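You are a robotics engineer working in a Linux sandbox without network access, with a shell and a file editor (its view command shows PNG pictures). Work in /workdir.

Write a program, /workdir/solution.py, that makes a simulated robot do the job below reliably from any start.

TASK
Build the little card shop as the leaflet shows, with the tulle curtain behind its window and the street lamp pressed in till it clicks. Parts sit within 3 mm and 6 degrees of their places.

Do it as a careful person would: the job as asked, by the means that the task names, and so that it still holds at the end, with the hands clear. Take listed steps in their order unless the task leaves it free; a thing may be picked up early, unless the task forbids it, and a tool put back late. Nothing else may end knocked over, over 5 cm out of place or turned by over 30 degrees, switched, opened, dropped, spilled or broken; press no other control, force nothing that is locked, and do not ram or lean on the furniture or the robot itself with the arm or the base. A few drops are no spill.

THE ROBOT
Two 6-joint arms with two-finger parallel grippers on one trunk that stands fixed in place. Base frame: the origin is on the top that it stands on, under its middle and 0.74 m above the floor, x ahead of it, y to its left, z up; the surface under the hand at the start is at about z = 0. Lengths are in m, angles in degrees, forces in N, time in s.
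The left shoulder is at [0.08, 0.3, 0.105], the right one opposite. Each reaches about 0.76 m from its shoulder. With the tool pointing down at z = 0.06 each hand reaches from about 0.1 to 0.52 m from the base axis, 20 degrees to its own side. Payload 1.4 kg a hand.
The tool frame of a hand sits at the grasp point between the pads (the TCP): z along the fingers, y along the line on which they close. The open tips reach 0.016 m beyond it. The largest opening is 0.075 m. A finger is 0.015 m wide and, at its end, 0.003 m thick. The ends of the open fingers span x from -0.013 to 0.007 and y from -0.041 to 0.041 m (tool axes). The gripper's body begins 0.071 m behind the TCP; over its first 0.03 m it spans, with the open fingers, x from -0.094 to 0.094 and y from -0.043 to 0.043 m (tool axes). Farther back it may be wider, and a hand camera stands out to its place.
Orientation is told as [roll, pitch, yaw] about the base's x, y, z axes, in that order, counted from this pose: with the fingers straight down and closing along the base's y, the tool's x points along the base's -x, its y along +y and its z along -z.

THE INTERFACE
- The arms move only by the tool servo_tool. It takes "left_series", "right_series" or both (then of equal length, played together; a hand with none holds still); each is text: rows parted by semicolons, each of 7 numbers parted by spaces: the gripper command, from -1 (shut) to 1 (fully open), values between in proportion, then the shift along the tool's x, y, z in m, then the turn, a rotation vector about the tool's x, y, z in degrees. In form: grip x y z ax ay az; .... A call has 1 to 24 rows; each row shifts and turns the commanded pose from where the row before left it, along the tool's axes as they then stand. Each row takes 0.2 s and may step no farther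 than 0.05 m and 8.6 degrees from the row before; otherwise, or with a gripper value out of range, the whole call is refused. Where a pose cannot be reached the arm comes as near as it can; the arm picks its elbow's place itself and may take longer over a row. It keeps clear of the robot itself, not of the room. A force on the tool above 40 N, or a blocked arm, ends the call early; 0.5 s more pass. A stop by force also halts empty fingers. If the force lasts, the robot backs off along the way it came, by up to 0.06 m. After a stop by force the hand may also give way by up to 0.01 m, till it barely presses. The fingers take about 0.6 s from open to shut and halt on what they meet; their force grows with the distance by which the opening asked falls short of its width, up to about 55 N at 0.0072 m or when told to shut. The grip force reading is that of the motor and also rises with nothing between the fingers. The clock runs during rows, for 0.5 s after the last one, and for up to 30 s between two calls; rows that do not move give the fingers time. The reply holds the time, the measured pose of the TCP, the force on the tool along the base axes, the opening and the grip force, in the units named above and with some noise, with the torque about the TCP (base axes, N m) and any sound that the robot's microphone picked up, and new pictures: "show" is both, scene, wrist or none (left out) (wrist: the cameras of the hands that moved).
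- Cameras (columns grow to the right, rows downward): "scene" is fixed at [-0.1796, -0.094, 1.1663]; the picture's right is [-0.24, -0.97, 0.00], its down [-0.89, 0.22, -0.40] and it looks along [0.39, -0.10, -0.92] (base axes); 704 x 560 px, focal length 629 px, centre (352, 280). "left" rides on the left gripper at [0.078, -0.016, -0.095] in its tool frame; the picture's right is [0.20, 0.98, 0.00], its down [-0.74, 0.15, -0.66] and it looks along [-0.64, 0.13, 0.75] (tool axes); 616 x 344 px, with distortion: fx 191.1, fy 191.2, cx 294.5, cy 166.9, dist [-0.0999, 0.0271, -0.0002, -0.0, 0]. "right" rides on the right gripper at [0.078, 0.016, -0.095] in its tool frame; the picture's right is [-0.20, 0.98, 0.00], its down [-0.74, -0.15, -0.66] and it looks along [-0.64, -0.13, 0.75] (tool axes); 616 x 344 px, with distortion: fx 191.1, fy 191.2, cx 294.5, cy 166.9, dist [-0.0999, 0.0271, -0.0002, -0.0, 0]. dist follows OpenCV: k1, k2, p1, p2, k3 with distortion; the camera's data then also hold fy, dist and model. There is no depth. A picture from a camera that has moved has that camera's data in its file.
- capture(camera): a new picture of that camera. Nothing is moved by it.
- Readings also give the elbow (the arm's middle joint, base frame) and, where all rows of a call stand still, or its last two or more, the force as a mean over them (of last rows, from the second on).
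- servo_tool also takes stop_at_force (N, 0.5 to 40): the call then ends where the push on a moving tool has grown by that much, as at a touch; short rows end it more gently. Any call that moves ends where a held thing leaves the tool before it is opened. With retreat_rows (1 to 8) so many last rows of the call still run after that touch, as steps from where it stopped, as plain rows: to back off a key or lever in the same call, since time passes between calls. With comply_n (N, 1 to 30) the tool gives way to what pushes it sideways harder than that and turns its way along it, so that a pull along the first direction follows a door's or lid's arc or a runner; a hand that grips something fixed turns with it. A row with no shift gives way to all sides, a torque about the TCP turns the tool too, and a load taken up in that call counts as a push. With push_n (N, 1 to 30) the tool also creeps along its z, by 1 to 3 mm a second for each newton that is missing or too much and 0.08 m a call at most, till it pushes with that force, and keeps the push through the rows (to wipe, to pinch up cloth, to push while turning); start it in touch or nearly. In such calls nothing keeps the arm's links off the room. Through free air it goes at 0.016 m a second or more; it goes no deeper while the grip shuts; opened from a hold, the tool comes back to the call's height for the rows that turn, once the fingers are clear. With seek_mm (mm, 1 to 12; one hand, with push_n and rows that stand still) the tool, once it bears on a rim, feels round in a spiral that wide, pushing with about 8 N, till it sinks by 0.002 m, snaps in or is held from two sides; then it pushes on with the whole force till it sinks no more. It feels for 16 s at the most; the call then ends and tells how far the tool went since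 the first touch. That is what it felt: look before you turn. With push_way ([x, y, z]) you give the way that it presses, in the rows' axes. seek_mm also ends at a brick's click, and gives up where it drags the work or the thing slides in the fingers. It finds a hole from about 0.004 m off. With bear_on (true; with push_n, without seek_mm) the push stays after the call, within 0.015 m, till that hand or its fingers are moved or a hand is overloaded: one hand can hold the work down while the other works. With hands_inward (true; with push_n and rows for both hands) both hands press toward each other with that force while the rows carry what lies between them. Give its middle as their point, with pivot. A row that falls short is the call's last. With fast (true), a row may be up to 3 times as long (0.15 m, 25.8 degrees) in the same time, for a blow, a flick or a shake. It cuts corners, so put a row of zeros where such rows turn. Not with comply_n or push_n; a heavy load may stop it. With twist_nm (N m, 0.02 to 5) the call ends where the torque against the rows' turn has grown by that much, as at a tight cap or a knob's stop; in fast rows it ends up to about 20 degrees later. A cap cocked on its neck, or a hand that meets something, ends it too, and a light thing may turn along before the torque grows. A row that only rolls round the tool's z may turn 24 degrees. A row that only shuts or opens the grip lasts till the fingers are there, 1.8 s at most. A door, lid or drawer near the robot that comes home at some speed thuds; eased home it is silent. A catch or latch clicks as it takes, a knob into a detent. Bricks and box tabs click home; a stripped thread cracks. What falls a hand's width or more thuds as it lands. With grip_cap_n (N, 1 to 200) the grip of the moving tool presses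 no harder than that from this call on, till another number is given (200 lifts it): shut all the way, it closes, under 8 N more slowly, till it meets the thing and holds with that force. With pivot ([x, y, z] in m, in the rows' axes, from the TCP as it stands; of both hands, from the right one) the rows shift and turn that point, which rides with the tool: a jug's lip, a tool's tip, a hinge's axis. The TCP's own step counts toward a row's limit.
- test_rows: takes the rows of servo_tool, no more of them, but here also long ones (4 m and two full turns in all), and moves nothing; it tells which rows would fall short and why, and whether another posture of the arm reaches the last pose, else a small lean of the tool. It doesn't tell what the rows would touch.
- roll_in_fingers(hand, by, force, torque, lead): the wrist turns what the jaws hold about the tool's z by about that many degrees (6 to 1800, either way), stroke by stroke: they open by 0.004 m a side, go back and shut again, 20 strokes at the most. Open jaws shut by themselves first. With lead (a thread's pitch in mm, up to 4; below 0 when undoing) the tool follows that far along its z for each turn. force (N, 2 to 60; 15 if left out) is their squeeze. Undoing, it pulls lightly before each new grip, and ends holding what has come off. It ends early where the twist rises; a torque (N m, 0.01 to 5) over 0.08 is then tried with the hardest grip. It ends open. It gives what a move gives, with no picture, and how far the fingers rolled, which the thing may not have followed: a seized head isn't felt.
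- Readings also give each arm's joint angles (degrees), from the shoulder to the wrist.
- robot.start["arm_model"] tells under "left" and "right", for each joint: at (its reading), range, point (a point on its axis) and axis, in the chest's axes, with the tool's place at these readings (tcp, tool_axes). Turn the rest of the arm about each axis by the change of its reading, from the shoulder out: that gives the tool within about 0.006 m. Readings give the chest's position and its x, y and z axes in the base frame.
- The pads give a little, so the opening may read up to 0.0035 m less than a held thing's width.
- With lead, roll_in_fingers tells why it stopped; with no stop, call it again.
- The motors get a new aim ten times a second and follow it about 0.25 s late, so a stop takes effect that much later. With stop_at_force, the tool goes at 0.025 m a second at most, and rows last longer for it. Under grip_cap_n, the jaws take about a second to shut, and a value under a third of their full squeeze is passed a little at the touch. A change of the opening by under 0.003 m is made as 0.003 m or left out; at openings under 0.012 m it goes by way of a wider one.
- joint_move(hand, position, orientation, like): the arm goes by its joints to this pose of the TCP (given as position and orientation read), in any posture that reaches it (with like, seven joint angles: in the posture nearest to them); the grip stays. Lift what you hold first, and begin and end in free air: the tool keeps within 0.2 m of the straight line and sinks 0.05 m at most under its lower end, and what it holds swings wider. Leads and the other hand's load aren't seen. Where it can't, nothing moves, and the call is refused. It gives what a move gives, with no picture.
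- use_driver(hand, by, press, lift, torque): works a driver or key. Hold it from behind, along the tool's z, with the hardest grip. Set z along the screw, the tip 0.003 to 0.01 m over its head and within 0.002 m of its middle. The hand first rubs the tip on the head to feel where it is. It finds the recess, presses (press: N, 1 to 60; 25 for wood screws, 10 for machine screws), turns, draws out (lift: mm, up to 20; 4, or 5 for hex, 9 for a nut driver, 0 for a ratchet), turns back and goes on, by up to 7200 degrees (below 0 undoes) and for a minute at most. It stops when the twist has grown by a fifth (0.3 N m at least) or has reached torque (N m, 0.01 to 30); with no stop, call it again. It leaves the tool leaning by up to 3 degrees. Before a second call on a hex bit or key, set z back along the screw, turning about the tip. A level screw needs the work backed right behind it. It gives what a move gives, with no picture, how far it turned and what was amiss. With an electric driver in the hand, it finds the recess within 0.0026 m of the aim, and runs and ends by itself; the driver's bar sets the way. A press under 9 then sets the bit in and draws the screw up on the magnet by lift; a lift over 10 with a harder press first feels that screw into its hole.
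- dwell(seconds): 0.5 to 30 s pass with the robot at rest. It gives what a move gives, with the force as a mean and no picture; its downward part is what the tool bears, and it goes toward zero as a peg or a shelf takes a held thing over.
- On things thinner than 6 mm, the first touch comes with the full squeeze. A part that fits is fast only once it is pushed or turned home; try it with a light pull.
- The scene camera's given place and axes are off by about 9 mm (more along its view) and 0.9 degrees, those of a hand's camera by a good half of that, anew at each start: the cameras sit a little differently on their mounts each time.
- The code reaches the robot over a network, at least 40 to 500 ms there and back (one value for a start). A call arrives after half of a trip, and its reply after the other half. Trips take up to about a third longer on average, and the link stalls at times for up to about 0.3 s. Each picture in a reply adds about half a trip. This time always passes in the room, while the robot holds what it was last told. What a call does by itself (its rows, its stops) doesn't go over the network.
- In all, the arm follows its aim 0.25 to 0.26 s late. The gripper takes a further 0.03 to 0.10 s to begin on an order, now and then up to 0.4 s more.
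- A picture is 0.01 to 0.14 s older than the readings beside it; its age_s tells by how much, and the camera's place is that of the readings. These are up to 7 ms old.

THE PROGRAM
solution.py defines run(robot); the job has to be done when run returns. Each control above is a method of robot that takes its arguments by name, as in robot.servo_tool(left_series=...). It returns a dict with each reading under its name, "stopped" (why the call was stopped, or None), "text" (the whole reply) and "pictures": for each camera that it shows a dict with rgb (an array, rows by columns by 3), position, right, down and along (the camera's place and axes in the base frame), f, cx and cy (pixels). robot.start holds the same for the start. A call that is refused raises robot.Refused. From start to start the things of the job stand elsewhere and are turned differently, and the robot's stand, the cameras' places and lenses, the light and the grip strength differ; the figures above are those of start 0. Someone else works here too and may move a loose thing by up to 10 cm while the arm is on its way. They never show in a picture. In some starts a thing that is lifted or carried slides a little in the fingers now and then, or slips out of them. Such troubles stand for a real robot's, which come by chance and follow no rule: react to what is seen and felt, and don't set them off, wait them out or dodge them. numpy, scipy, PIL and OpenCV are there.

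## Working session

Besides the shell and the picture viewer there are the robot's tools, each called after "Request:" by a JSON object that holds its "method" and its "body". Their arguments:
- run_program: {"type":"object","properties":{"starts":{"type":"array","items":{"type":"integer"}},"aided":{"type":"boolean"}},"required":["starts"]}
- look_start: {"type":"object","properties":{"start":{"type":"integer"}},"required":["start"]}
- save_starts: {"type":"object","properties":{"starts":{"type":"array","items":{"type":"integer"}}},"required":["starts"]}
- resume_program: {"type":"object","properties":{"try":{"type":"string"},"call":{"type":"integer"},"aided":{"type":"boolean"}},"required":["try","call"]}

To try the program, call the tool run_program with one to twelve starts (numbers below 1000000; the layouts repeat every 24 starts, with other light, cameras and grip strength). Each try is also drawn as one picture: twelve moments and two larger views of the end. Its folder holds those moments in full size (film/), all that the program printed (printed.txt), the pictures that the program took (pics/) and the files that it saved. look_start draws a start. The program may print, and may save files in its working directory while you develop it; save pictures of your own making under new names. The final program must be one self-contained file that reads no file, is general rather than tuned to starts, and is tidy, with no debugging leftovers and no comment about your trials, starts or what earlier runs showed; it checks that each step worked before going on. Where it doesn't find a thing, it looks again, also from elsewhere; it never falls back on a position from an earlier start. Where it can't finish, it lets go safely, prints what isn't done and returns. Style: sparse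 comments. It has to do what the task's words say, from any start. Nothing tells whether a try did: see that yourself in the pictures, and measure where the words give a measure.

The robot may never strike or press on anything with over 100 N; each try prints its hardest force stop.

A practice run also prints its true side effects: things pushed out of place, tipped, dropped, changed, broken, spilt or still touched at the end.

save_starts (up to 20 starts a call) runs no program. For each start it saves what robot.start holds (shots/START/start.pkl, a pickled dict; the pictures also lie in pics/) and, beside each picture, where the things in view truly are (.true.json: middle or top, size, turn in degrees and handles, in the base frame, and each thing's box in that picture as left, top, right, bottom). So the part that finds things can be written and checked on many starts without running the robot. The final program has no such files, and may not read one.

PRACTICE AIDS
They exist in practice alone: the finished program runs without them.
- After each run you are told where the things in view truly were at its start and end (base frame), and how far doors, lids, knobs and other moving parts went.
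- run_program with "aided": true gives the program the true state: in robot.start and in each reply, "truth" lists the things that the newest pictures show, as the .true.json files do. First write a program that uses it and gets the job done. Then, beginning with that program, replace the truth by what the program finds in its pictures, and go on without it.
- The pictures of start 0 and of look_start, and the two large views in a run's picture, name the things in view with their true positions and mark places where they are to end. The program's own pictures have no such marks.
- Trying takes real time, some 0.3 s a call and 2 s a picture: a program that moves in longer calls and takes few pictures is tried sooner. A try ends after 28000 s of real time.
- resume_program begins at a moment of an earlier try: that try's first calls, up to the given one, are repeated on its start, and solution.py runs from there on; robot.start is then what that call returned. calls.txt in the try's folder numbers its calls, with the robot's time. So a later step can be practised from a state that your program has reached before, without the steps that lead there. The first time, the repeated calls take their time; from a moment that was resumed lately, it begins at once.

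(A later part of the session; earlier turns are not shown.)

```bash
cd /workdir && cat src/g_arm.py src/h_plan.py
```

```text
# ---------------------------------------------------------------- motion

LAG = np.array([.2, .45, .42, .27, .4, .33])
STIFFNESS = np.array([80, 80, 80, 40, 10, 10.])


class Trouble(Exception):
    """A step did not go as it should."""


class NoWay(Trouble):
    """A motion could not be planned."""


class Astray(Trouble):
    def __init__(self, thing):
        super().__init__(f'the {thing.name} is not where it was')
        self.thing = thing


def servo_rows(path, opening):
    poses = MOTORS.pose(path)
    return ['%.4f %.6f %.6f %.6f %.4f %.4f %.4f' % (min(opening / 37.5 - 1, 1), *v[:3] / 1000, *v[3:])
            for v in vector(inv(poses[:-1]) @ poses[1:])]


class Arm:
    """The right arm; q is what its motors read and aim what they were last told."""

    def __init__(self, robot):
        self.robot, self.model, self.clicked = robot, Kinematics(USUAL), False
        self.note(robot.start)
        self.aim, self.opening = self.q, self.gap
        self.sag, self.in_step = np.array([0, .45, -.5, .2, 0, 0]), False

    def note(self, reply):
        roll, pitch, yaw = reply['right_orientation']
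        self.q = MOTORS.joints(shift(*np.asarray(reply['right_position']) * 1000) @ turn('z', yaw)
                               @ turn('y', pitch) @ turn('x', roll) @ DOWN)
        self.gap, self.reply = max(reply['right_finger_gap'] * 1000, 0), reply
        self.clicked |= any(word in reply.get('text', '') for word in ('snap', 'click'))

    @property
    def pose(self):
        return self.model.pose(self.q)

    def send(self, path, **options):
        """Plays joint angles as rows, with more rows between those that lie far apart."""
        aims = [self.aim]
        for q in np.reshape(path, (-1, 6)):
            step = vector(inv(MOTORS.pose(aims[-1])) @ MOTORS.pose(q))
            size = max(np.linalg.norm(step[:3]) / 32, np.linalg.norm(step[3:]) / 7,
                       np.abs(q - aims[-1]).max() / 8)
            aims.extend(np.linspace(aims[-1], q, int(size) + 2)[1:])
        rows = servo_rows(aims, self.opening)
        for i in range(0, len(rows), 24):
            self.note(self.robot.servo_tool(right_series=';'.join(rows[i:i + 24]), **options))
            if self.reply['stopped']:
                self.aim, self.in_step = self.q, False
                raise Trouble(self.reply['stopped'])
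        self.aim = aims[-1]

    def go(self, path, free=True, **options):
        """Follows a path, allowing for each joint's sag and friction; in free air it learns the sag."""
        path = np.reshape(path, (-1, 6))
        steps = np.diff(np.vstack([self.q, path]), axis=0)
        self.send(path - self.sag + LAG * np.clip(steps / .12, -1, 1), **options)
        if free:
            if np.linalg.norm(self.pose[:3, 3] - self.model.pose(path[-1])[:3, 3]) > 15:
                raise Trouble('the hand did not get where it was sent')
            self.learn(self.q - path[-1], .6 * (np.abs(steps[-1]) > .4))

    def meets_itself(self, path, opening):
        """Asks the robot whether its own body is in the way of a path."""
        path = np.vstack([np.linspace(self.aim, path[0], 9)[:-1], path[-16:] - self.sag])
        return 'body' in self.robot.test_rows(right_series=';'.join(servo_rows(path, opening)))['text']

    def learn(self, error, gain):
        """Adds to the sag, but not what a nearly straight elbow makes of a tiny error in reach."""
        straight = np.clip((60 - self.q[2]) / 20, 0, 1)
        self.sag = self.sag + gain * (error - straight * error[2] * np.array([0, -.5, 1, -.5, 0, 0]))

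    def nudge(self, step):
        """Moves some joints by a little, each with a run-up, while friction holds the others."""
        q, moved = self.q + step, step != 0
        rest = np.where(moved, q - self.sag, self.aim)
        self.send(rest + moved * (LAG * np.c_[[-1, -1, 1, 1, 0]] - np.c_[[.5, .5, 0, 0, 0]]))
        self.learn(self.q - q, .4 * moved)

    def ease(self):
        """Takes the strain off the joints."""
        self.send(self.q - self.sag)

    def dip(self, angle):
        """Turns the shoulder alone, which lowers or raises the hand along a known arc."""
        aim = np.tile(self.aim, (3, 1))
        aim[:, 1] = self.q[1] - self.sag[1] + np.sign(angle) * LAG[1] + angle * np.array([.4, .8, 1])
        self.send(aim)

    def press(self, point, force):
        """Bears straight down with a force at a frame fixed to the tool."""
        down = -(self.pose @ point)[2, :3]
        turns = np.degrees(np.degrees(force * down @ self.model.jacobian(self.q, point)[:3] / 1000) / STIFFNESS)
        self.send(np.linspace(self.aim, self.q - self.sag + turns + LAG * np.clip(turns, -1, 1), 4)[1:])

    def set_aim(self):
        """Ties the servo's aim to a known pose; for free air only."""
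        self.aim, T = self.q, MOTORS.pose(self.q)
        angles = Rotation.from_matrix((T @ DOWN)[:3, :3]).as_euler('xyz', degrees=True)
        self.note(self.robot.joint_move(hand='right', position=(T[:3, 3] / 1000).tolist(),
                                        orientation=angles.tolist(),
                                        like=self.reply['right_joint angles']))
        self.in_step = True

    def fingers(self, opening):
        self.opening = opening
        self.send(self.aim)

    def look(self):
        return View(self.robot.capture(camera='right')['pictures']['right'], self.gap, self.model)


def within_reach(model, hands, pivots, most):
    """Leans poses outward about the pivots by as little as the joints allow.

    Gives the joint angles (NaN where no lean will do) and the lean.
    """
    angles = np.linspace(0, most, 17)
    wrist = (hands @ inv(WRIST_TO_TCP))[..., :3, 3] - BASE
    hinge = shift(*np.moveaxis(pivots, -1, 0)) @ turn('z', np.degrees(np.arctan2(wrist[..., 1], wrist[..., 0])))
    q = model.joints(hinge[..., None, :, :] @ turn('y', -angles) @ (inv(hinge) @ hands)[..., None, :, :])
    ok = model.room(q) > 1
    first = ok.argmax(-1)
    q = np.take_along_axis(q, first[..., None, None], -2)[..., 0, :]
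    return np.where(ok.any(-1)[..., None], q, np.nan), angles[first]


def straight(a, b, step=8.):
    """Poses from a (left out) to b."""
    v = vector(inv(a) @ b)
    n = int(max(np.linalg.norm(v[:3]) / step, np.linalg.norm(v[3:]) / step * 2)) + 1
    return a @ frame(np.linspace(0, 1, n + 1)[1:, None] * v)


class Space:
    """Knows what stands in the way of the hand and its load."""

    def __init__(self, model, obstacles, gap, load=None):
        self.model, self.obstacles = model, obstacles + [(ROOM, np.eye(4))]
        self.bodies = [(hand_shape(round(gap)), np.eye(4)), (CAMERA, np.eye(4))] + ([load] if load else [])
        self.corners = np.vstack([apply(T, shape.corners) for shape, T in self.bodies])

    def height(self, hands):
        return apply(hands, self.corners)[..., 2].min(-1)

    def from_foot(self, hands):
        return np.min([separation(shape, hands @ T, [(ARM_FOOT, EYE)]) for shape, T in self.bodies], 0)

    def clearance(self, q):
        shoulder, elbow, forearm, hands = self.model.links(np.reshape(q, (-1, 6)))
        out = [separation(shape, hands @ T, self.obstacles + [(ARM_FOOT, np.eye(4))])
               for shape, T in self.bodies]
        bones = np.concatenate([apply(shoulder, grid([0], [0], range(100, 265, 40))),
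                                apply(elbow, grid(range(0, 245, 40), [0], [50])),
                                forearm[:, None, :3, 3]], 1)
        out += [shape.distance(apply(inv(T), bones), 65).min(1) - 35 for shape, T in self.obstacles]
        return np.min(out, 0)

    def column(self, q, ceiling):
        """Joint angles that lift the hand from q till all of it is over the ceiling.

        Close to the arm's foot the way also leads outward, where there is room for that.
        """
        path, T = [q], self.model.pose(q)
        foot = self.corners[apply(T, self.corners)[:, 2].argmin()]
        while self.height(T) < ceiling:
            outward = unit((T[:3, 3] - BASE) * [1, 1, 0])
            ways = shift(*np.outer(outward, [0, 12])) @ shift(z=min(15, ceiling + 1 - self.height(T))) @ T
            (q, slanted), _ = within_reach(self.model, ways, apply(ways, [foot])[:, 0], 10)
            near = self.from_foot(T[None])[0]
            if near < 30 and np.isfinite(slanted).all() and self.clearance(slanted)[0] > min(near, 4):
                q = slanted
            if np.isnan(q).any() or len(path) > 20:
                raise NoWay('no way up for the hand')
            T = self.model.pose(q)
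            path.append(q)

    def route(self, a, b, ceiling):
        """Joint angles from a to b, with the forearm raised so as to pass over everything."""
        need = min(self.clearance([a, b]).min(), 25) - 1
        floor = min(self.height(self.model.pose([a, b])).min(), ceiling) - 1
        direct = np.linspace(a, b, int(np.abs(b - a).max() / 6) + 2)
        bow = (np.sin(np.linspace(0, np.pi, len(direct)))[:, None] ** .6).round(6)
        paths = [direct - bow * [0, shoulder, elbow - shoulder * .7, 0, 0, 0]
                 for elbow, shoulder in sorted(grid(range(0, 41, 4), range(0, 31, 10)).tolist(), key=sum)]
        high = [np.r_[q[0], 10, 70, 80, 90, q[5]] for q in (a, b)]
        paths.append(np.vstack([np.linspace(*leg, 12) for leg in zip([a] + high, high + [b])]))
        for q in paths:
            if (self.model.room(q[1:]).min() > min(self.model.room(a), 0)
                    and self.height(self.model.pose(q)).min() > floor and self.clearance(q).min() > need):
                return q[1:]
        raise NoWay('no free way for the arm')


# ---------------------------------------------------------------- choosing a grasp

def grasps(part, lying):
    """Poses of the TCP in a part's frame, the side and tilt of each, and how poor a hold each is."""
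    step = 15 if part.round else 90 if part.shape in (COUNTER, CHIMNEY) else 180
    holds = grid([0], FALLEN[part.shape][1]) if lying else part.holds
    side, tilt, k = grid(range(0, 360, step), span(175 if lying else 55, 5), range(len(holds))).T
    x, z = holds[k.astype(int)].T
    cost = np.hypot(x - x[0], z - z[0]) / 25 + (0 if lying else (tilt / 25) ** 2)
    if part.shape is LAMP and not lying:
        cost += (z < LANTERN) * (tilt / 10) ** 2
    return shift(x, 0, z) @ turn('z', side) @ turn('y', tilt) @ DOWN @ shift(z=-11 * lying), side, tilt, cost


def width(part, grasp):
    """The part's breadth between the fingers."""
    corners = part.shape.corners
    return 2 * apply(inv(grasp), corners[corners[:, 2] > min(grasp[2, 3] - 14, corners[:, 2].max() - 1)])[:, 1].max()


def site_cost(model, obstacles, part, site, poses, rise, play):
    """How awkward each grasp is for a part at a site, with the fingers open by play."""
    sites, hands = shift(z=[0, rise]) @ site, site @ poses
    q, lean = within_reach(model, sites[:, None] @ poses, sites[:, None, :3, 3], 4)
    cost = 2 * np.exp(-model.room(q).min(0).clip(0) / 3) + 2 * lean[0] + lean[1] + (hands[:, 2, 1] / .25) ** 2
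    cost[np.isnan(q).any((0, 2)) | (hands[:, 2, 2] > -.5) | (np.abs(hands[:, 2, 1]) > .4)] = np.inf
    gaps = np.round([width(part, G) + play for G in poses])
    for gap in np.unique(gaps):
        k, space = (gaps == gap) & np.isfinite(cost), Space(model, obstacles, gap)
        if k.any():
            clear = np.minimum(space.clearance(q[0, k]), space.height(hands[k]))
            cost[k] += np.where(clear > 1, 6 * np.exp(-clear.clip(0) / 2.5), np.inf)
            cost[k] += (30 - space.from_foot(hands[k])) / 4
    return cost


def rank_grasps(model, obstacles, part, start, site):
    """(cost, grasp, site) for the ways to carry a part from start to a site, best first."""
    poses, side, tilt, cost = grasps(part, bool(fallen(start)))
    take = cost + site_cost(model, obstacles, part, start, poses, 20, 20)
    if np.isinf(take).all():
        return []
    if part.shape is LAMP and site.depth:
        # Held by its lantern it swings; held by its foot it goes in only part of the way.
        leave = site_cost(model, obstacles, part, shift(z=6) @ site.pose, poses, 6, 11) + 9 * (poses[:, 2, 3] == LANTERN)
    else:
        leave = site_cost(model, obstacles, part, site.pose, poses, site.depth + 4, 11)
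    i, j = np.flatnonzero(np.isfinite(take)), np.flatnonzero(np.isfinite(leave))
    i, j = (index[k] for index, k in zip((i, j), np.nonzero(tilt[i, None] == tilt[j])))
    spin = side[j] - side[i]
    same = (spin * part.turns % 360 == 0) & (np.abs(turn('z', spin) @ poses[i] - poses[j]).max((1, 2)) < .1)
    i, j, spin = i[same], j[same], spin[same]
    best = np.argsort(take[i] + leave[j])
    best = best[np.sort(np.unique(i[best], return_index=True)[1])][:200]
    return [(take[i[k]] + leave[j[k]], poses[i[k]], site.turned(spin[k])) for k in best]
```

```bash
cd /workdir && cat src/i_bench.py
```

```text
# ---------------------------------------------------------------- the work place

def spread_out(q, count):
    """Of many joint angles, a few that differ as much as can be."""
    chosen = [0]
    for _ in range(count - 1):
        apart = np.linalg.norm((q[:, None] - q[chosen]) * [1.5, 1, 1, 1, 1, .5], axis=2)
        chosen.append(apart.min(1).argmax())
    return list(q[chosen])


class Bench:
    """Keeps track of where things are, and moves the hand about between them."""

    def __init__(self, robot):
        self.arm, self.random = Arm(robot), np.random.default_rng(1)
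        self.plinth, self.rack = Thing('plinth', PLINTH), Thing('rack', RACK)
        self.parts, self.load, self.margin = kit(self.plinth, self.rack), None, 45
        for part in self.parts:
            if part.slot:
                part.base, part.local = self.rack, part.slot.local

    def family(self, thing):
        """A thing and all that it carries, each with its pose in the thing's frame."""
        members = {thing: EYE}
        for part in self.parts:
            if part.base is thing:
                members.update({member: part.local @ T for member, T in self.family(part).items()})
        return members

    def obstacles(self, *others):
        roots = [t for t in [self.plinth, self.rack] + self.parts if t.base is None and t.local is not None]
        return [(thing.shape, root.pose @ T) for root in roots for thing, T in self.family(root).items()
                if thing not in others]

    def space(self):
        load = self.load and (self.load.shape, self.load.local)
        return Space(self.arm.model, self.obstacles(), max(self.arm.gap, self.arm.opening), load)

    def ceiling(self):
        tops = [apply(T, shape.corners)[:, 2].max() for shape, T in self.obstacles()]
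        return max([POST_TOP] + tops) + self.margin + 6 * bool(self.load)

    def rise(self):
        path = self.space().column(self.arm.q, self.ceiling())
        if len(path) > 1:
            self.arm.go(path[1:])
        if not self.arm.in_step:
            self.arm.set_aim()

    def travel(self, q):
        self.rise()
        self.arm.go(self.space().route(self.arm.q, q, self.ceiling()))

    def joints(self, hand, pivot):
        q, _ = within_reach(self.arm.model, hand, pivot, 6)
        if np.isnan(q).any():
            raise NoWay('out of reach')
        return q

    def way_down(self, hand, pivot):
        """Joint angles from over the ceiling down to a pose of the hand."""
        return self.space().column(self.joints(hand, pivot), self.ceiling())[::-1]

    def viewpoints(self, target, near, far, count=20000):
        """Joint angles, over the ceiling, from which the camera has a point well in view."""
        model, space, draw = self.arm.model, self.space(), lambda a, b: self.random.uniform(a, b, count)
        lean, wide = (20, 1.2) if self.load else (40, .7)
        cameras = turn('z', draw(-180, 180)) @ turn('x', draw(-lean, lean)) @ turn('y', draw(-lean, lean)) @ DOWN @ MOUNT
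        sight = unit(np.c_[draw(-wide, wide), draw(-.5, -.2), np.ones(count)])
        sight *= draw(near, far)[:, None]
        rays = (cameras[:, :3, :3] @ sight[..., None])[..., 0]
        cameras[:, :3, 3] = target - rays
        hands = cameras @ inv(model.mount)
        k = (unit(rays)[:, 2] < -.6) & (np.linalg.norm(hands[:, :2, 3] - BASE[:2], axis=1) > 150)
        if self.load:
            mount = inv(self.load.local) @ model.mount
            k &= ~self.load.shape.hides(mount[:3, 3], apply(mount, sight), 25)
        for shape, T in self.obstacles():
            spot = apply(inv(T), [target])
            if shape.distance(spot)[0] > 1:
                k[k] = ~shape.hides(spot[0], apply(inv(T), cameras[k, :3, 3]), 0)
        q = model.joints(hands[k])
        q = q[(model.room(q) > 3) & (q[:, 0] < 50) & (q[:, 2] > 30)][:2000]
        q = q[space.height(model.pose(q)) > self.ceiling() + 8][:400]
        return q[space.clearance(q) > 25] if len(q) else q

    def tour(self, stops):
        """Takes a picture at each of the joint angles, the nearest first."""
        views = []
        while stops:
            with contextlib.suppress(NoWay):
                self.travel(stops.pop(np.abs(stops - self.arm.q).max(1).argmin()))
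            views.append(self.arm.look())
        return views

    def watch(self, targets, near, far):
        """Takes a picture of each of the points, from a place that is not far to go to."""
        views = []
        for target in targets:
            q = self.viewpoints(target, near, far)
            if len(q):
                views += self.tour([q[np.abs(q - self.arm.q).max(1).argsort()[len(q) // 20]]])
        return views

    def circle_round(self, target, count, near=170, far=300):
        """Takes pictures of a point from different sides."""
        for extra in (0, 100, 200):
            q = self.viewpoints(target, near, far + extra)
            if len(q) > 20:
                return self.tour(spread_out(q[np.abs(q - self.arm.q).max(1).argsort()], count))
        raise Trouble('no place to look from')

    def sweep(self):
        """Pictures of the whole work place."""
        rounds = [(r, a) for r, way in ((440, 1), (190, -1)) for a in [25, -8, -40, -72, -105][::way]]
        return self.watch([apply(shift(*BASE) @ turn('z', a), [(r, 0, 0)])[0] for r, a in rounds], 280, 340)

    def screens(self, view, *others):
        held = [(self.load.shape, view.hand @ self.load.local)] if self.load and self.load not in others else []
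        return [view.fingers, (ARM_FOOT, EYE)] + held + self.obstacles(*others)

    def sights(self, views, *others):
        return [(view, EYE, self.screens(view, *others)) for view in views]

    def floors(self, views):
        """Those of the pictures in which the plinth's floor can be read."""
        for view in views:
            view.board = read_floor(view, [view.fingers])
        return [view for view in views if view.board]

    def calibrate(self, floors):
        """Looks at the plinth from all round and fits the arm to that; gives the pictures."""
        for _ in range(4):
            self.plinth.put(level(floors[-1].camera @ floors[-1].board[0], 0))
            views = self.circle_round(apply(self.plinth.pose, [(0, 25, FLOOR)])[0], 9)
            fresh = self.floors(views)
            for used in (floors + fresh, fresh) if len(fresh) > 5 else ():
                model, errors = calibrate(self.arm.model, used)
                if errors.max() < 4:
                    self.arm.model, self.margin = model, 14
                    used[-1].place(model)
                    self.plinth.put(level(used[-1].camera @ used[-1].board[0], 0))
                    return views
            floors = fresh or floors
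        raise Trouble('the arm could not be calibrated')

    def survey(self):
        self.arm.opening, views, floors = 10, [], []
        for _ in range(3):
            if not floors:
                views = self.sweep()
                floors = self.floors(views)
        if not floors:
            raise Trouble('the plinth is nowhere to be seen')
        views += self.calibrate(floors)
        for view in views:
            view.place(self.arm.model)
        loose = [self.rack] + [part for part in self.parts if not part.slot]
        for thing in sorted(loose, key=lambda thing: -thing.shape.high[0]):
            self.search(thing, views)
        for thing in loose:
            if thing.local is None or not self.confirm(thing):
                self.find(thing)

    def assembly(self, thing):
        """The shape and the coloured points of a thing with all that it carries."""
        family = self.family(thing)
        return (joined([(member.shape, T) for member, T in family.items()]),
                [(apply(T, [point])[0], colour) for member, T in family.items()
                 for point, colour in PAINT.get(member.shape, [])])

    def match(self, thing, T, views, reach, swing):
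        """Fits a thing's outline near T; gives the pose and the support."""
        shape, sights = self.assembly(thing)[0], self.sights(views, *self.family(thing))
        sights.sort(key=lambda s: -len(s[0].outline(shape, T, s[2])[0]) / np.sum((s[0].camera - T)[:3, 3] ** 2))
        middle = apply(T, [(thing.shape.low + thing.shape.high) / 2])[0]
        radius = np.abs(apply(T, shape.corners) - middle)[:, :2].max()
        swing = 0 if thing.round and not fallen(T) else swing
        ranges = span(reach, 1.5), span(reach, 1.5), 0, 0, 0, span(swing, min(100 / radius, 7.5))
        if thing.dropped:
            return fit(shape, T, sights[:6], ranges, (9, 9, 1.5, 3, 3, swing + .1), 1., inv(T) @ shift(*middle))
        play = 1 if thing.base is None else 4
        return fit(shape, level(T, T[2, 3]), sights[:6], ranges, (9, 9, .3 * play, .1 * play, .1 * play, swing + .1), 1.)

    def room_on_table(self, z, limit, *others):
        """For each cell of the table, how far the nearest thing is at a height."""
        taken = self.obstacles(*others) + [(ROOM, EYE), (ARM_FOOT, EYE)]
        return np.min([shape.distance(apply(inv(T), TABLE + [0, 0, z]), limit) for shape, T in taken], 0)

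    def search(self, thing, views, near=None):
        """Looks for a thing by its colours and outline; tells whether it seems to be there.

        A dropped thing may lie in any way, on the table or on something flat.
        """
        (shape, paint), family, found = self.assembly(thing), self.family(thing), [(0, None, 0)]
        small = shape.high[0] < 25
        for floor in (0, RACK_FLOOR, FLOOR) if thing.dropped else (0,):
            allowed = self.room_on_table(floor + 4, 10, *family) > 3
            if floor:
                allowed &= self.room_on_table(floor - 2, 10, *family) < 0
            if near is not None:
                allowed &= np.linalg.norm(TABLE[..., :2] - near[:2], axis=2) < 200
            for A in attitudes(thing.shape)[:None if thing.dropped else 1] if paint and allowed.any() else ():
                A, circuit = shift(z=floor) @ A, 360 if fallen(A) else 1 if thing.round else 360 / thing.turns
                peaks = colour_peaks([(apply(A, [point])[0], colour) for point, colour in paint], views,
                                     np.arange(0, circuit, 15 if small else 4), allowed, 3)
                found += [(colour, *self.match(thing, T @ A, views, 7.5, 45 if small else 6))
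                          for colour, T in peaks if colour > .2]
        colour, T, support = max(found, key=lambda f: f[0] * f[2])
        self.found = colour, support
        if colour * support > .15:
            thing.put(T)
        return colour * support > .15

    def locate(self, thing, views, reach, swing):
        """Renews a thing's pose from pictures; tells whether it is there."""
        T, support = self.match(thing, thing.pose, views, reach, swing)
        self.support = support
        if support > .33:
            thing.put(T, thing.base)
        return support > .33

    def confirm(self, thing):
        """Looks closely at where a thing seems to be; tells whether it is there."""
        views = self.circle_round(thing.middle + [0, 0, 12], 4 if thing is self.rack or thing.dropped else 2, 150, 260)
        if thing.shape is ROOF:
            thing.put(max((self.match(thing, thing.pose @ turn('z', a), views, 3, 2) for a in (0, 180)),
                          key=lambda f: f[1])[0])
        return self.locate(thing, views, 6, 4) and (thing is not self.plinth or self.track_plinth(views[-1]))

    def find(self, thing):
        """Looks for a thing round where it last was, and then everywhere."""
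        for near in [thing.local[:3, 3]] * 2 * (thing.local is not None) + [None] * 2:
            views = self.sweep() if near is None else self.circle_round(near + [0, 0, 20], 4, 260, 360)
            if thing is self.plinth and any(self.read_plinth(view) for view in views[::-1]):
                return
            if self.search(thing, views, near) and self.confirm(thing):
                return
        raise Trouble(f'the {thing.name} is nowhere to be seen')

    def read_plinth(self, view):
        """Renews the plinth's pose from its floor, where that shows."""
        view.board = read_floor(view, self.screens(view, self.plinth), self.plinth.pose)
        if view.board:
            T, cov = view.camera @ view.board[0], view.board[1]
            off = vector(inv(T) @ level(T, 0))[2:5]
            self.plinth.put(T @ frame(cov[:, 2:5] @ np.linalg.solve(cov[2:5, 2:5] + np.diag([.5, .15, .15]) ** 2, off)))
        return bool(view.board)

    def track_plinth(self, view):
        """Renews the plinth's pose from a picture; tells whether it was seen."""
        if self.read_plinth(view):
            return True
        T, support = align(PLINTH, self.plinth.pose, self.sights([view], self.plinth),
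                           level(self.plinth.pose, 0), (1, 1, .2, .05, .05, .4))
        view.dbg = support
        if support > .4:
            self.plinth.put(T)
        return support > .4

    def track(self, host, view):
        """Renews the pose of what a part goes into."""
        if not (self.track_plinth(view) if host is self.plinth else host is None or self.locate(host, [view], 1.5, 0)):
            raise Astray(host.base or host)

    def examine(self, part):
        """Looks at a part that has been set in; gives its pose as seen, or None if it does not show there."""
        lean, views = 12 * (part.shape in CARDS), []
        top = apply(part.pose, [(0, 0, part.shape.high[2] + 2)])[0]
        if np.linalg.norm((self.arm.pose[:3, 3] - top)[:2]) < 60:
            views.append(self.arm.look())
        for count in (2 if lean or not views else 0, 4):
            views += self.circle_round(top, count, 150, 240) if count else []
            if count == 4 and not self.confirm(self.plinth):
                raise Astray(self.plinth)
            T, support = fit(part.shape, part.pose, self.sights(views, part),
                             (span(1.5, 1.5), span(1.5, 1.5), 0, span(lean, 1), 0, 0),
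                             (1, 1, .5, lean / 2 + .7, .7, 1), 1., shift(z=4))
            self.seen = support, vector(inv(part.pose) @ T)
            if support > .43 and tilt_of(T) < 4.5:
                break
        return T if support > .38 else None
```

```bash
cd /workdir && cat src/j_build.py src/k_job.py
```

```text
# ---------------------------------------------------------------- picking up and setting in

# Offsets along and across the fingers at which a mouth is felt for; the third finds its rim.
FEEL = [(0, 0), (0, 0), (0, 4.5), (0, 0), (1.6, 0), (-1.6, 0), (0, 1.4), (0, -1.4), (3.2, 0), (-3.2, 0),
        (1.6, 1.4), (-1.6, -1.4), (-1.6, 1.4), (1.6, -1.4), (4.8, 0), (-4.8, 0)]


class Handler(Bench):
    """Moves one part at a time; site is where the part in the hand is to go."""

    def take(self, part, grasp):
        """Notes how a part lies in the fingers that have just closed on it, and how it shows there."""
        arm = self.arm
        off = vector(inv(arm.pose) @ part.pose @ grasp)
        self.load, self.grip, part.seated, part.dropped = part, arm.gap, False, False
        part.base, part.local = arm, frame(off * [1, 0, 1, 0, 1, 0]) @ inv(grasp)
        view, lean = arm.look(), 1 if part.round else .15
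        screens = self.screens(view, part)
        shown, _ = fit(part.shape, part.local, [(view, view.hand, screens)],
                       (span(3, .5), span(1, .5), 0, 0, 0, 0), (2, .6, .15, lean + .3, lean, .3), about=grasp)
        self.imprint = Imprint(view, part.shape, shown, screens)
        self.shown = shown
        if not part.slot:
            part.local = shown

    def check_load(self, view):
        self.load.local = self.imprint.follow(view, self.obstacles()) @ self.load.local

    def spot(self, part, views, reach):
        """Renews the pose of a part that is about to be picked up."""
        thing = part.base or part
        if not self.locate(thing, views, reach if thing is part else 1.5, reach if thing is part else 0):
            raise Astray(thing)

    def approach(self, part, grasp):
        """Joint angles down to where the fingertips are just over a part."""
        hand = part.pose @ grasp
        rise = apply(part.pose, part.shape.corners)[:, 2].max() + 11 - apply(hand, [(0, 0, 15)])[0, 2]
        return self.way_down(hand @ shift(z=rise / hand[2, 2]), hand[:3, 3])

    def pick(self, part, grasp):
        arm, breadth = self.arm, width(part, grasp)
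        arm.opening = breadth + 20
        self.travel(self.approach(part, grasp)[0])
        views = [arm.look()]
        self.spot(part, views, 9)
        arm.go(self.approach(part, grasp))
        views.append(arm.look())
        self.spot(part, views, 4.5)
        hand = part.pose @ grasp
        arm.go(arm.model.joints(straight(arm.pose, arm.model.pose(self.joints(hand, hand[:3, 3])))), stop_at_force=15)
        arm.ease()
        arm.fingers(0)
        if abs(arm.gap + 1 - breadth) > 1.5 + breadth / 6:
            raise Trouble('the fingers did not close on it')
        self.take(part, grasp)
        arm.go([self.joints(T, T[:3, 3]) for T in straight(arm.pose, shift(z=16) @ arm.pose, 4)])
        self.rise()
        self.check_load(arm.look())

    def carry_to(self, pose):
        """Joint angles that bring the part in the hand to a pose."""
        return self.joints(pose @ inv(self.load.local), pose[:3, 3])

    def sight(self):
        """Renews the poses of the part in the hand and of what it goes into."""
        view = self.arm.look()
        self.check_load(view)
        if self.load.shape is not ROOF:
            self.track(self.site.host, view)

    def line_up(self):
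        """Brings the part in the hand to just over its mouth."""
        def way(height):
            over = shift(z=self.site.depth + height) @ self.site.pose
            return self.way_down(over @ inv(self.load.local), over[:3, 3])
        self.travel(way(18)[0])
        self.sight()
        self.arm.go(way(10))
        self.sight()

    def landing(self, mouth):
        """Where the shoulder alone would set the load down.

        Gives the other joints' errors there, the same in mm, the shoulder's turn, and its turn per mm.
        """
        model, q, part = self.arm.model, self.arm.q.copy(), self.load
        J = model.jacobian(q, part.local)
        for _ in range(3):
            miss = vector(inv(mouth) @ model.pose(q) @ part.local)
            q[1] -= miss[2] / J[2, 1]
        used = [0, 1, 3] if part.round else [0, 1, 3, 5]
        rows = [0, 1, 2, 5][:len(used)]
        error = np.zeros(6)
        error[used] = np.linalg.solve(J[rows][:, used], miss[rows])
        error[1] = 0
        lever = np.hypot(J[0], J[1]) + np.abs(np.radians(J[5])) * part.shape.high[0]
        return error, np.abs(error) * lever, q[1] - self.arm.q[1], -1 / J[2, 1]

    def take_aim(self, mouth):
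        for within in np.linspace(.3, .6, 8):
            error, size, *_ = self.landing(mouth)
            if size.max() < within:
                break
            self.arm.nudge(-error * (size >= within))

    def offset(self):
        """Where the part in the hand is against its seat."""
        return (self.load.pose - self.site.pose)[:3, 3]

    def lower(self, height, **options):
        """Moves the part in the hand straight to a height above its seat."""
        x, y, now = self.offset()
        heights = np.linspace(now, height, int(abs(now - height) / 5) + 3)[1:]
        self.arm.go([self.carry_to(shift(x, y, h) @ self.site.pose) for h in heights], free=False, **options)

    def try_mouth(self, x, y, look):
        """Lets the part down at an offset from its mouth; gives how far it went in."""
        arm, site = self.arm, self.site
        arm.ease()
        mouth = site.pose @ shift(x, y, site.depth)
        arm.go(self.carry_to(mouth) - [0, 4 * self.landing(mouth)[3], 0, 0, 0, 0], free=look)
        arm.ease()
        if look:
            self.sight()
            mouth = site.pose @ shift(x, y, site.depth)
        self.take_aim(mouth)
        *_, drop, per_mm = self.landing(mouth)
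        arm.dip(drop + 4 * per_mm)
        self.lower(site.depth - 10)
        return site.depth - self.offset()[2]

    def enter(self):
        """Lowers the part into its mouth, feeling round for it where it is not met at once."""
        part, site = self.load, self.site
        enough = 4.3 if part.shape in (ROOF, LAMP) else 5.2 if site.depth < 10 else 6.3
        across = np.degrees(np.arctan2(-part.local[1, 0], part.local[1, 1]))
        for n, (x, y, _) in enumerate(apply(turn('z', across), np.c_[FEEL, np.zeros(len(FEEL))])):
            sunk = self.try_mouth(x, y, n % 3 == 0)
            if sunk > enough:
                return
            self.lower(site.depth + (14 if n < 2 else 4) + max(-sunk, 0))
            if n == 2 and sunk < -.5:
                part.local = part.local @ shift(z=sunk - 1.5)
                view = self.arm.look()
                self.imprint = Imprint(view, part.shape, part.local, self.screens(view, part))
        raise Astray(site.host.base or site.host)

    def wedge(self):
        """Twists a card in its loose slot till both its ends bear, so that it stays upright."""
        T = self.load.pose
        goal = T @ turn('z', math.copysign(6, self.arm.q[5]) - yaw_of(inv(self.site.pose) @ T))
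        self.arm.go([self.carry_to(U) for U in straight(T, goal, 2)], free=False)

    def click_in(self):
        """Presses the lamp home; a lamp held by its foot is first taken anew by its lantern."""
        arm, lamp = self.arm, self.load
        held_at = inv(lamp.local)[2, 3]
        if held_at < LANTERN - 20:
            arm.ease()
            arm.ease()
            arm.fingers(self.grip + 11)
            lamp.local = lamp.local @ shift(z=held_at - LANTERN)
            self.lower(2)
            arm.ease()
            arm.fingers(0)
            self.grip, view = arm.gap, arm.look()
            self.imprint = Imprint(view, lamp.shape, lamp.local, self.screens(view, lamp))
        for force in (8, 14, 20, 26, 32, 38):
            if not arm.clicked and arm.gap > 10 and np.linalg.norm(self.offset()) < 10:
                arm.press(lamp.local, force)
        if not arm.clicked:
            raise Trouble('it did not click')

    def release(self):
        part, site = self.load, self.site
        self.arm.ease()
        self.arm.ease()
        self.arm.fingers(self.grip + 11)
        self.load, part.base, part.local = None, site.host, site.local
        part.seated, part.dropped = site.mouth == part.home.mouth, bool(fallen(site.local))

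    def set_in(self):
        part, site, arm = self.load, self.site, self.arm
        self.line_up()
        arm.clicked = False
        if site.depth:
            self.enter()
        if not 0 < site.depth < 10:
            self.lower(-3, stop_at_force=18)
        if part.shape is LAMP and site.depth:
            self.click_in()
        elif site.depth:
            arm.press(part.local, 6)
        if part.shape in CARDS and site.host is not self.rack:
            self.wedge()
        self.release()
        self.rise()


# ---------------------------------------------------------------- the whole job

class Builder(Handler):
    """Decides on each move, checks that it worked, and puts right what did not."""

    def choose(self, part, start, site):
        """The best (cost, grasp, site) for carrying a part from start to a site, or None."""
        model, obstacles, refused = self.arm.model, self.obstacles(part), {}

        def barred(pose, grasp, play):
            hand, opening = pose @ grasp, width(part, grasp) + play
            if np.linalg.norm(hand[:2, 3] - BASE[:2]) > 200:
                return False
            key = hand.round(1).tobytes()
            if key not in refused:
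                try:
                    path = Space(model, obstacles, opening).column(self.joints(hand, hand[:3, 3]), self.ceiling())
                    refused[key] = self.arm.meets_itself(path[::-1], opening)
                except NoWay:
                    refused[key] = True
            return refused[key]
        for cost, grasp, turned in rank_grasps(model, obstacles, part, start, site):
            if not (any(np.allclose(start @ grasp, hand, atol=.15 + 6 * (EYE[3] > 0)) for hand in self.failed)
                    or barred(start, grasp, 20) or barred(turned.pose, grasp, 11)):
                return cost, grasp, turned

    def stations(self, part):
        """Places at which a part can be set down for a new grasp."""
        if part.slot:
            x, y, z = part.slot.mouth
            sites = [Site(self.rack, (along, y, z), part.slot.depth) for along in x + span(45, 15) if abs(along) < 50]
            return [site for site in sites if separation(part.shape, site.pose[None], self.obstacles(part, self.rack))[0] > 8]
        reach = np.linalg.norm(TABLE[..., :2] - BASE[:2], axis=2)
        score = self.room_on_table(3, part.shape.high[0] + 90, part) - np.abs(reach - 320) / 5
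        score[(TABLE[..., 1] < -720) | (TABLE[..., 1] > -100) | (TABLE[..., 0] < 80)] = -999
        spot = TABLE.reshape(-1, 3)[score.argmax()]
        across = turn('z', np.angle(complex(*(spot - BASE)[:2]), deg=True) + 90)
        upright, *lying = attitudes(part.shape)
        poses = [turn('z', yaw) for yaw in np.arange(0, 1 if part.round else 360 / part.turns, 45)]
        poses += [turn('z', yaw) @ A for A in lying if tilt_of(A) < 135 for yaw in (0, 180, 90, 270)]
        return [Site(None, tuple(spot), 0, across @ A) for A in poses]

    def plan(self, part):
        """The grasp and the site for a part's next move: to its home or, where that is awkward, to a station."""
        lying = fallen(part.pose)
        ways = [] if lying else [self.choose(part, part.pose, part.home)]
        for station in self.stations(part) if lying or not ways[0] or ways[0][0] > 8 else ():
            if fallen(station.pose) and (any(ways) or not lying):
                break
            way = self.choose(part, part.pose, station)
            onward = way and ((20,) if fallen(station.pose) else self.choose(part, station.pose, part.home))
            if onward:
                ways.append((way[0] + onward[0] + 3, *way[1:]))
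        if not any(ways):
            raise NoWay('no grasp will do')
        self.cost = min(way[0] for way in ways if way)
        return min(filter(None, ways), key=lambda way: way[0])[1:]

    def fetch(self, part):
        grasp, self.site = self.plan(part)
        if part.shape is ROOF and self.site.host:
            over = shift(z=30) @ self.site.pose
            self.travel(self.way_down(over @ grasp, over[:3, 3])[0])
            self.track(self.plinth, self.arm.look())
        try:
            self.pick(part, grasp)
        except Trouble as trouble:
            if not self.load and not isinstance(trouble, Astray):
                self.failed.append(part.pose @ grasp)
            raise

    def inspect(self, part):
        """Tells whether a part stands upright in its place; if not, notes how it stands."""
        seen = part.pose if part.shape is LAMP else self.examine(part)
        if seen is None:
            self.lose(part)
            raise Astray(part)
        if tilt_of(seen) > 6:
            part.put(seen, part.base)
            part.seated = False
        return part.seated

    def lose(self, part):
        part.put(level(part.pose, 0))
        part.seated, part.dropped = False, True
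        self.missing.append(part)

    def recover(self):
        """Gets the hand clear after trouble, and looks for what has gone astray."""
        arm, part = self.arm, self.load
        arm.ease()
        if part and arm.gap < self.grip / 2:
            self.load = None
            self.lose(part)
        if not self.load and arm.opening == 0:
            arm.fingers(arm.gap + 11)
        self.rise()
        while self.missing:
            self.find(self.missing[-1])
            self.missing = [thing for thing in self.missing if thing is not self.missing[-1]]

    def install(self, part):
        """Works at a part till it is seen to stand in its place."""
        troubles, upset, self.failed, self.missing = 0, False, [], []
        for _ in range(30):
            try:
                if upset:
                    self.recover()
                    upset = False
                if self.load:
                    self.set_in()
                elif not part.seated:
                    self.fetch(part)
                elif self.inspect(part):
                    return
            except Trouble as trouble:
                print(f'{part.name}: {trouble}')
                troubles, upset = troubles + 1, True
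                if isinstance(trouble, Astray):
                    self.missing.append(trouble.thing)
                if troubles > 5:
                    break
        raise Trouble(f'the {part.name} could not be set in')

    def build(self):
        self.survey()
        for part in self.parts:
            if part.shape in (FRONT_WALL, ROOF):
                for card in self.parts:
                    if card.seated and card.shape in CARDS:
                        self.install(card)
            self.install(part)
```

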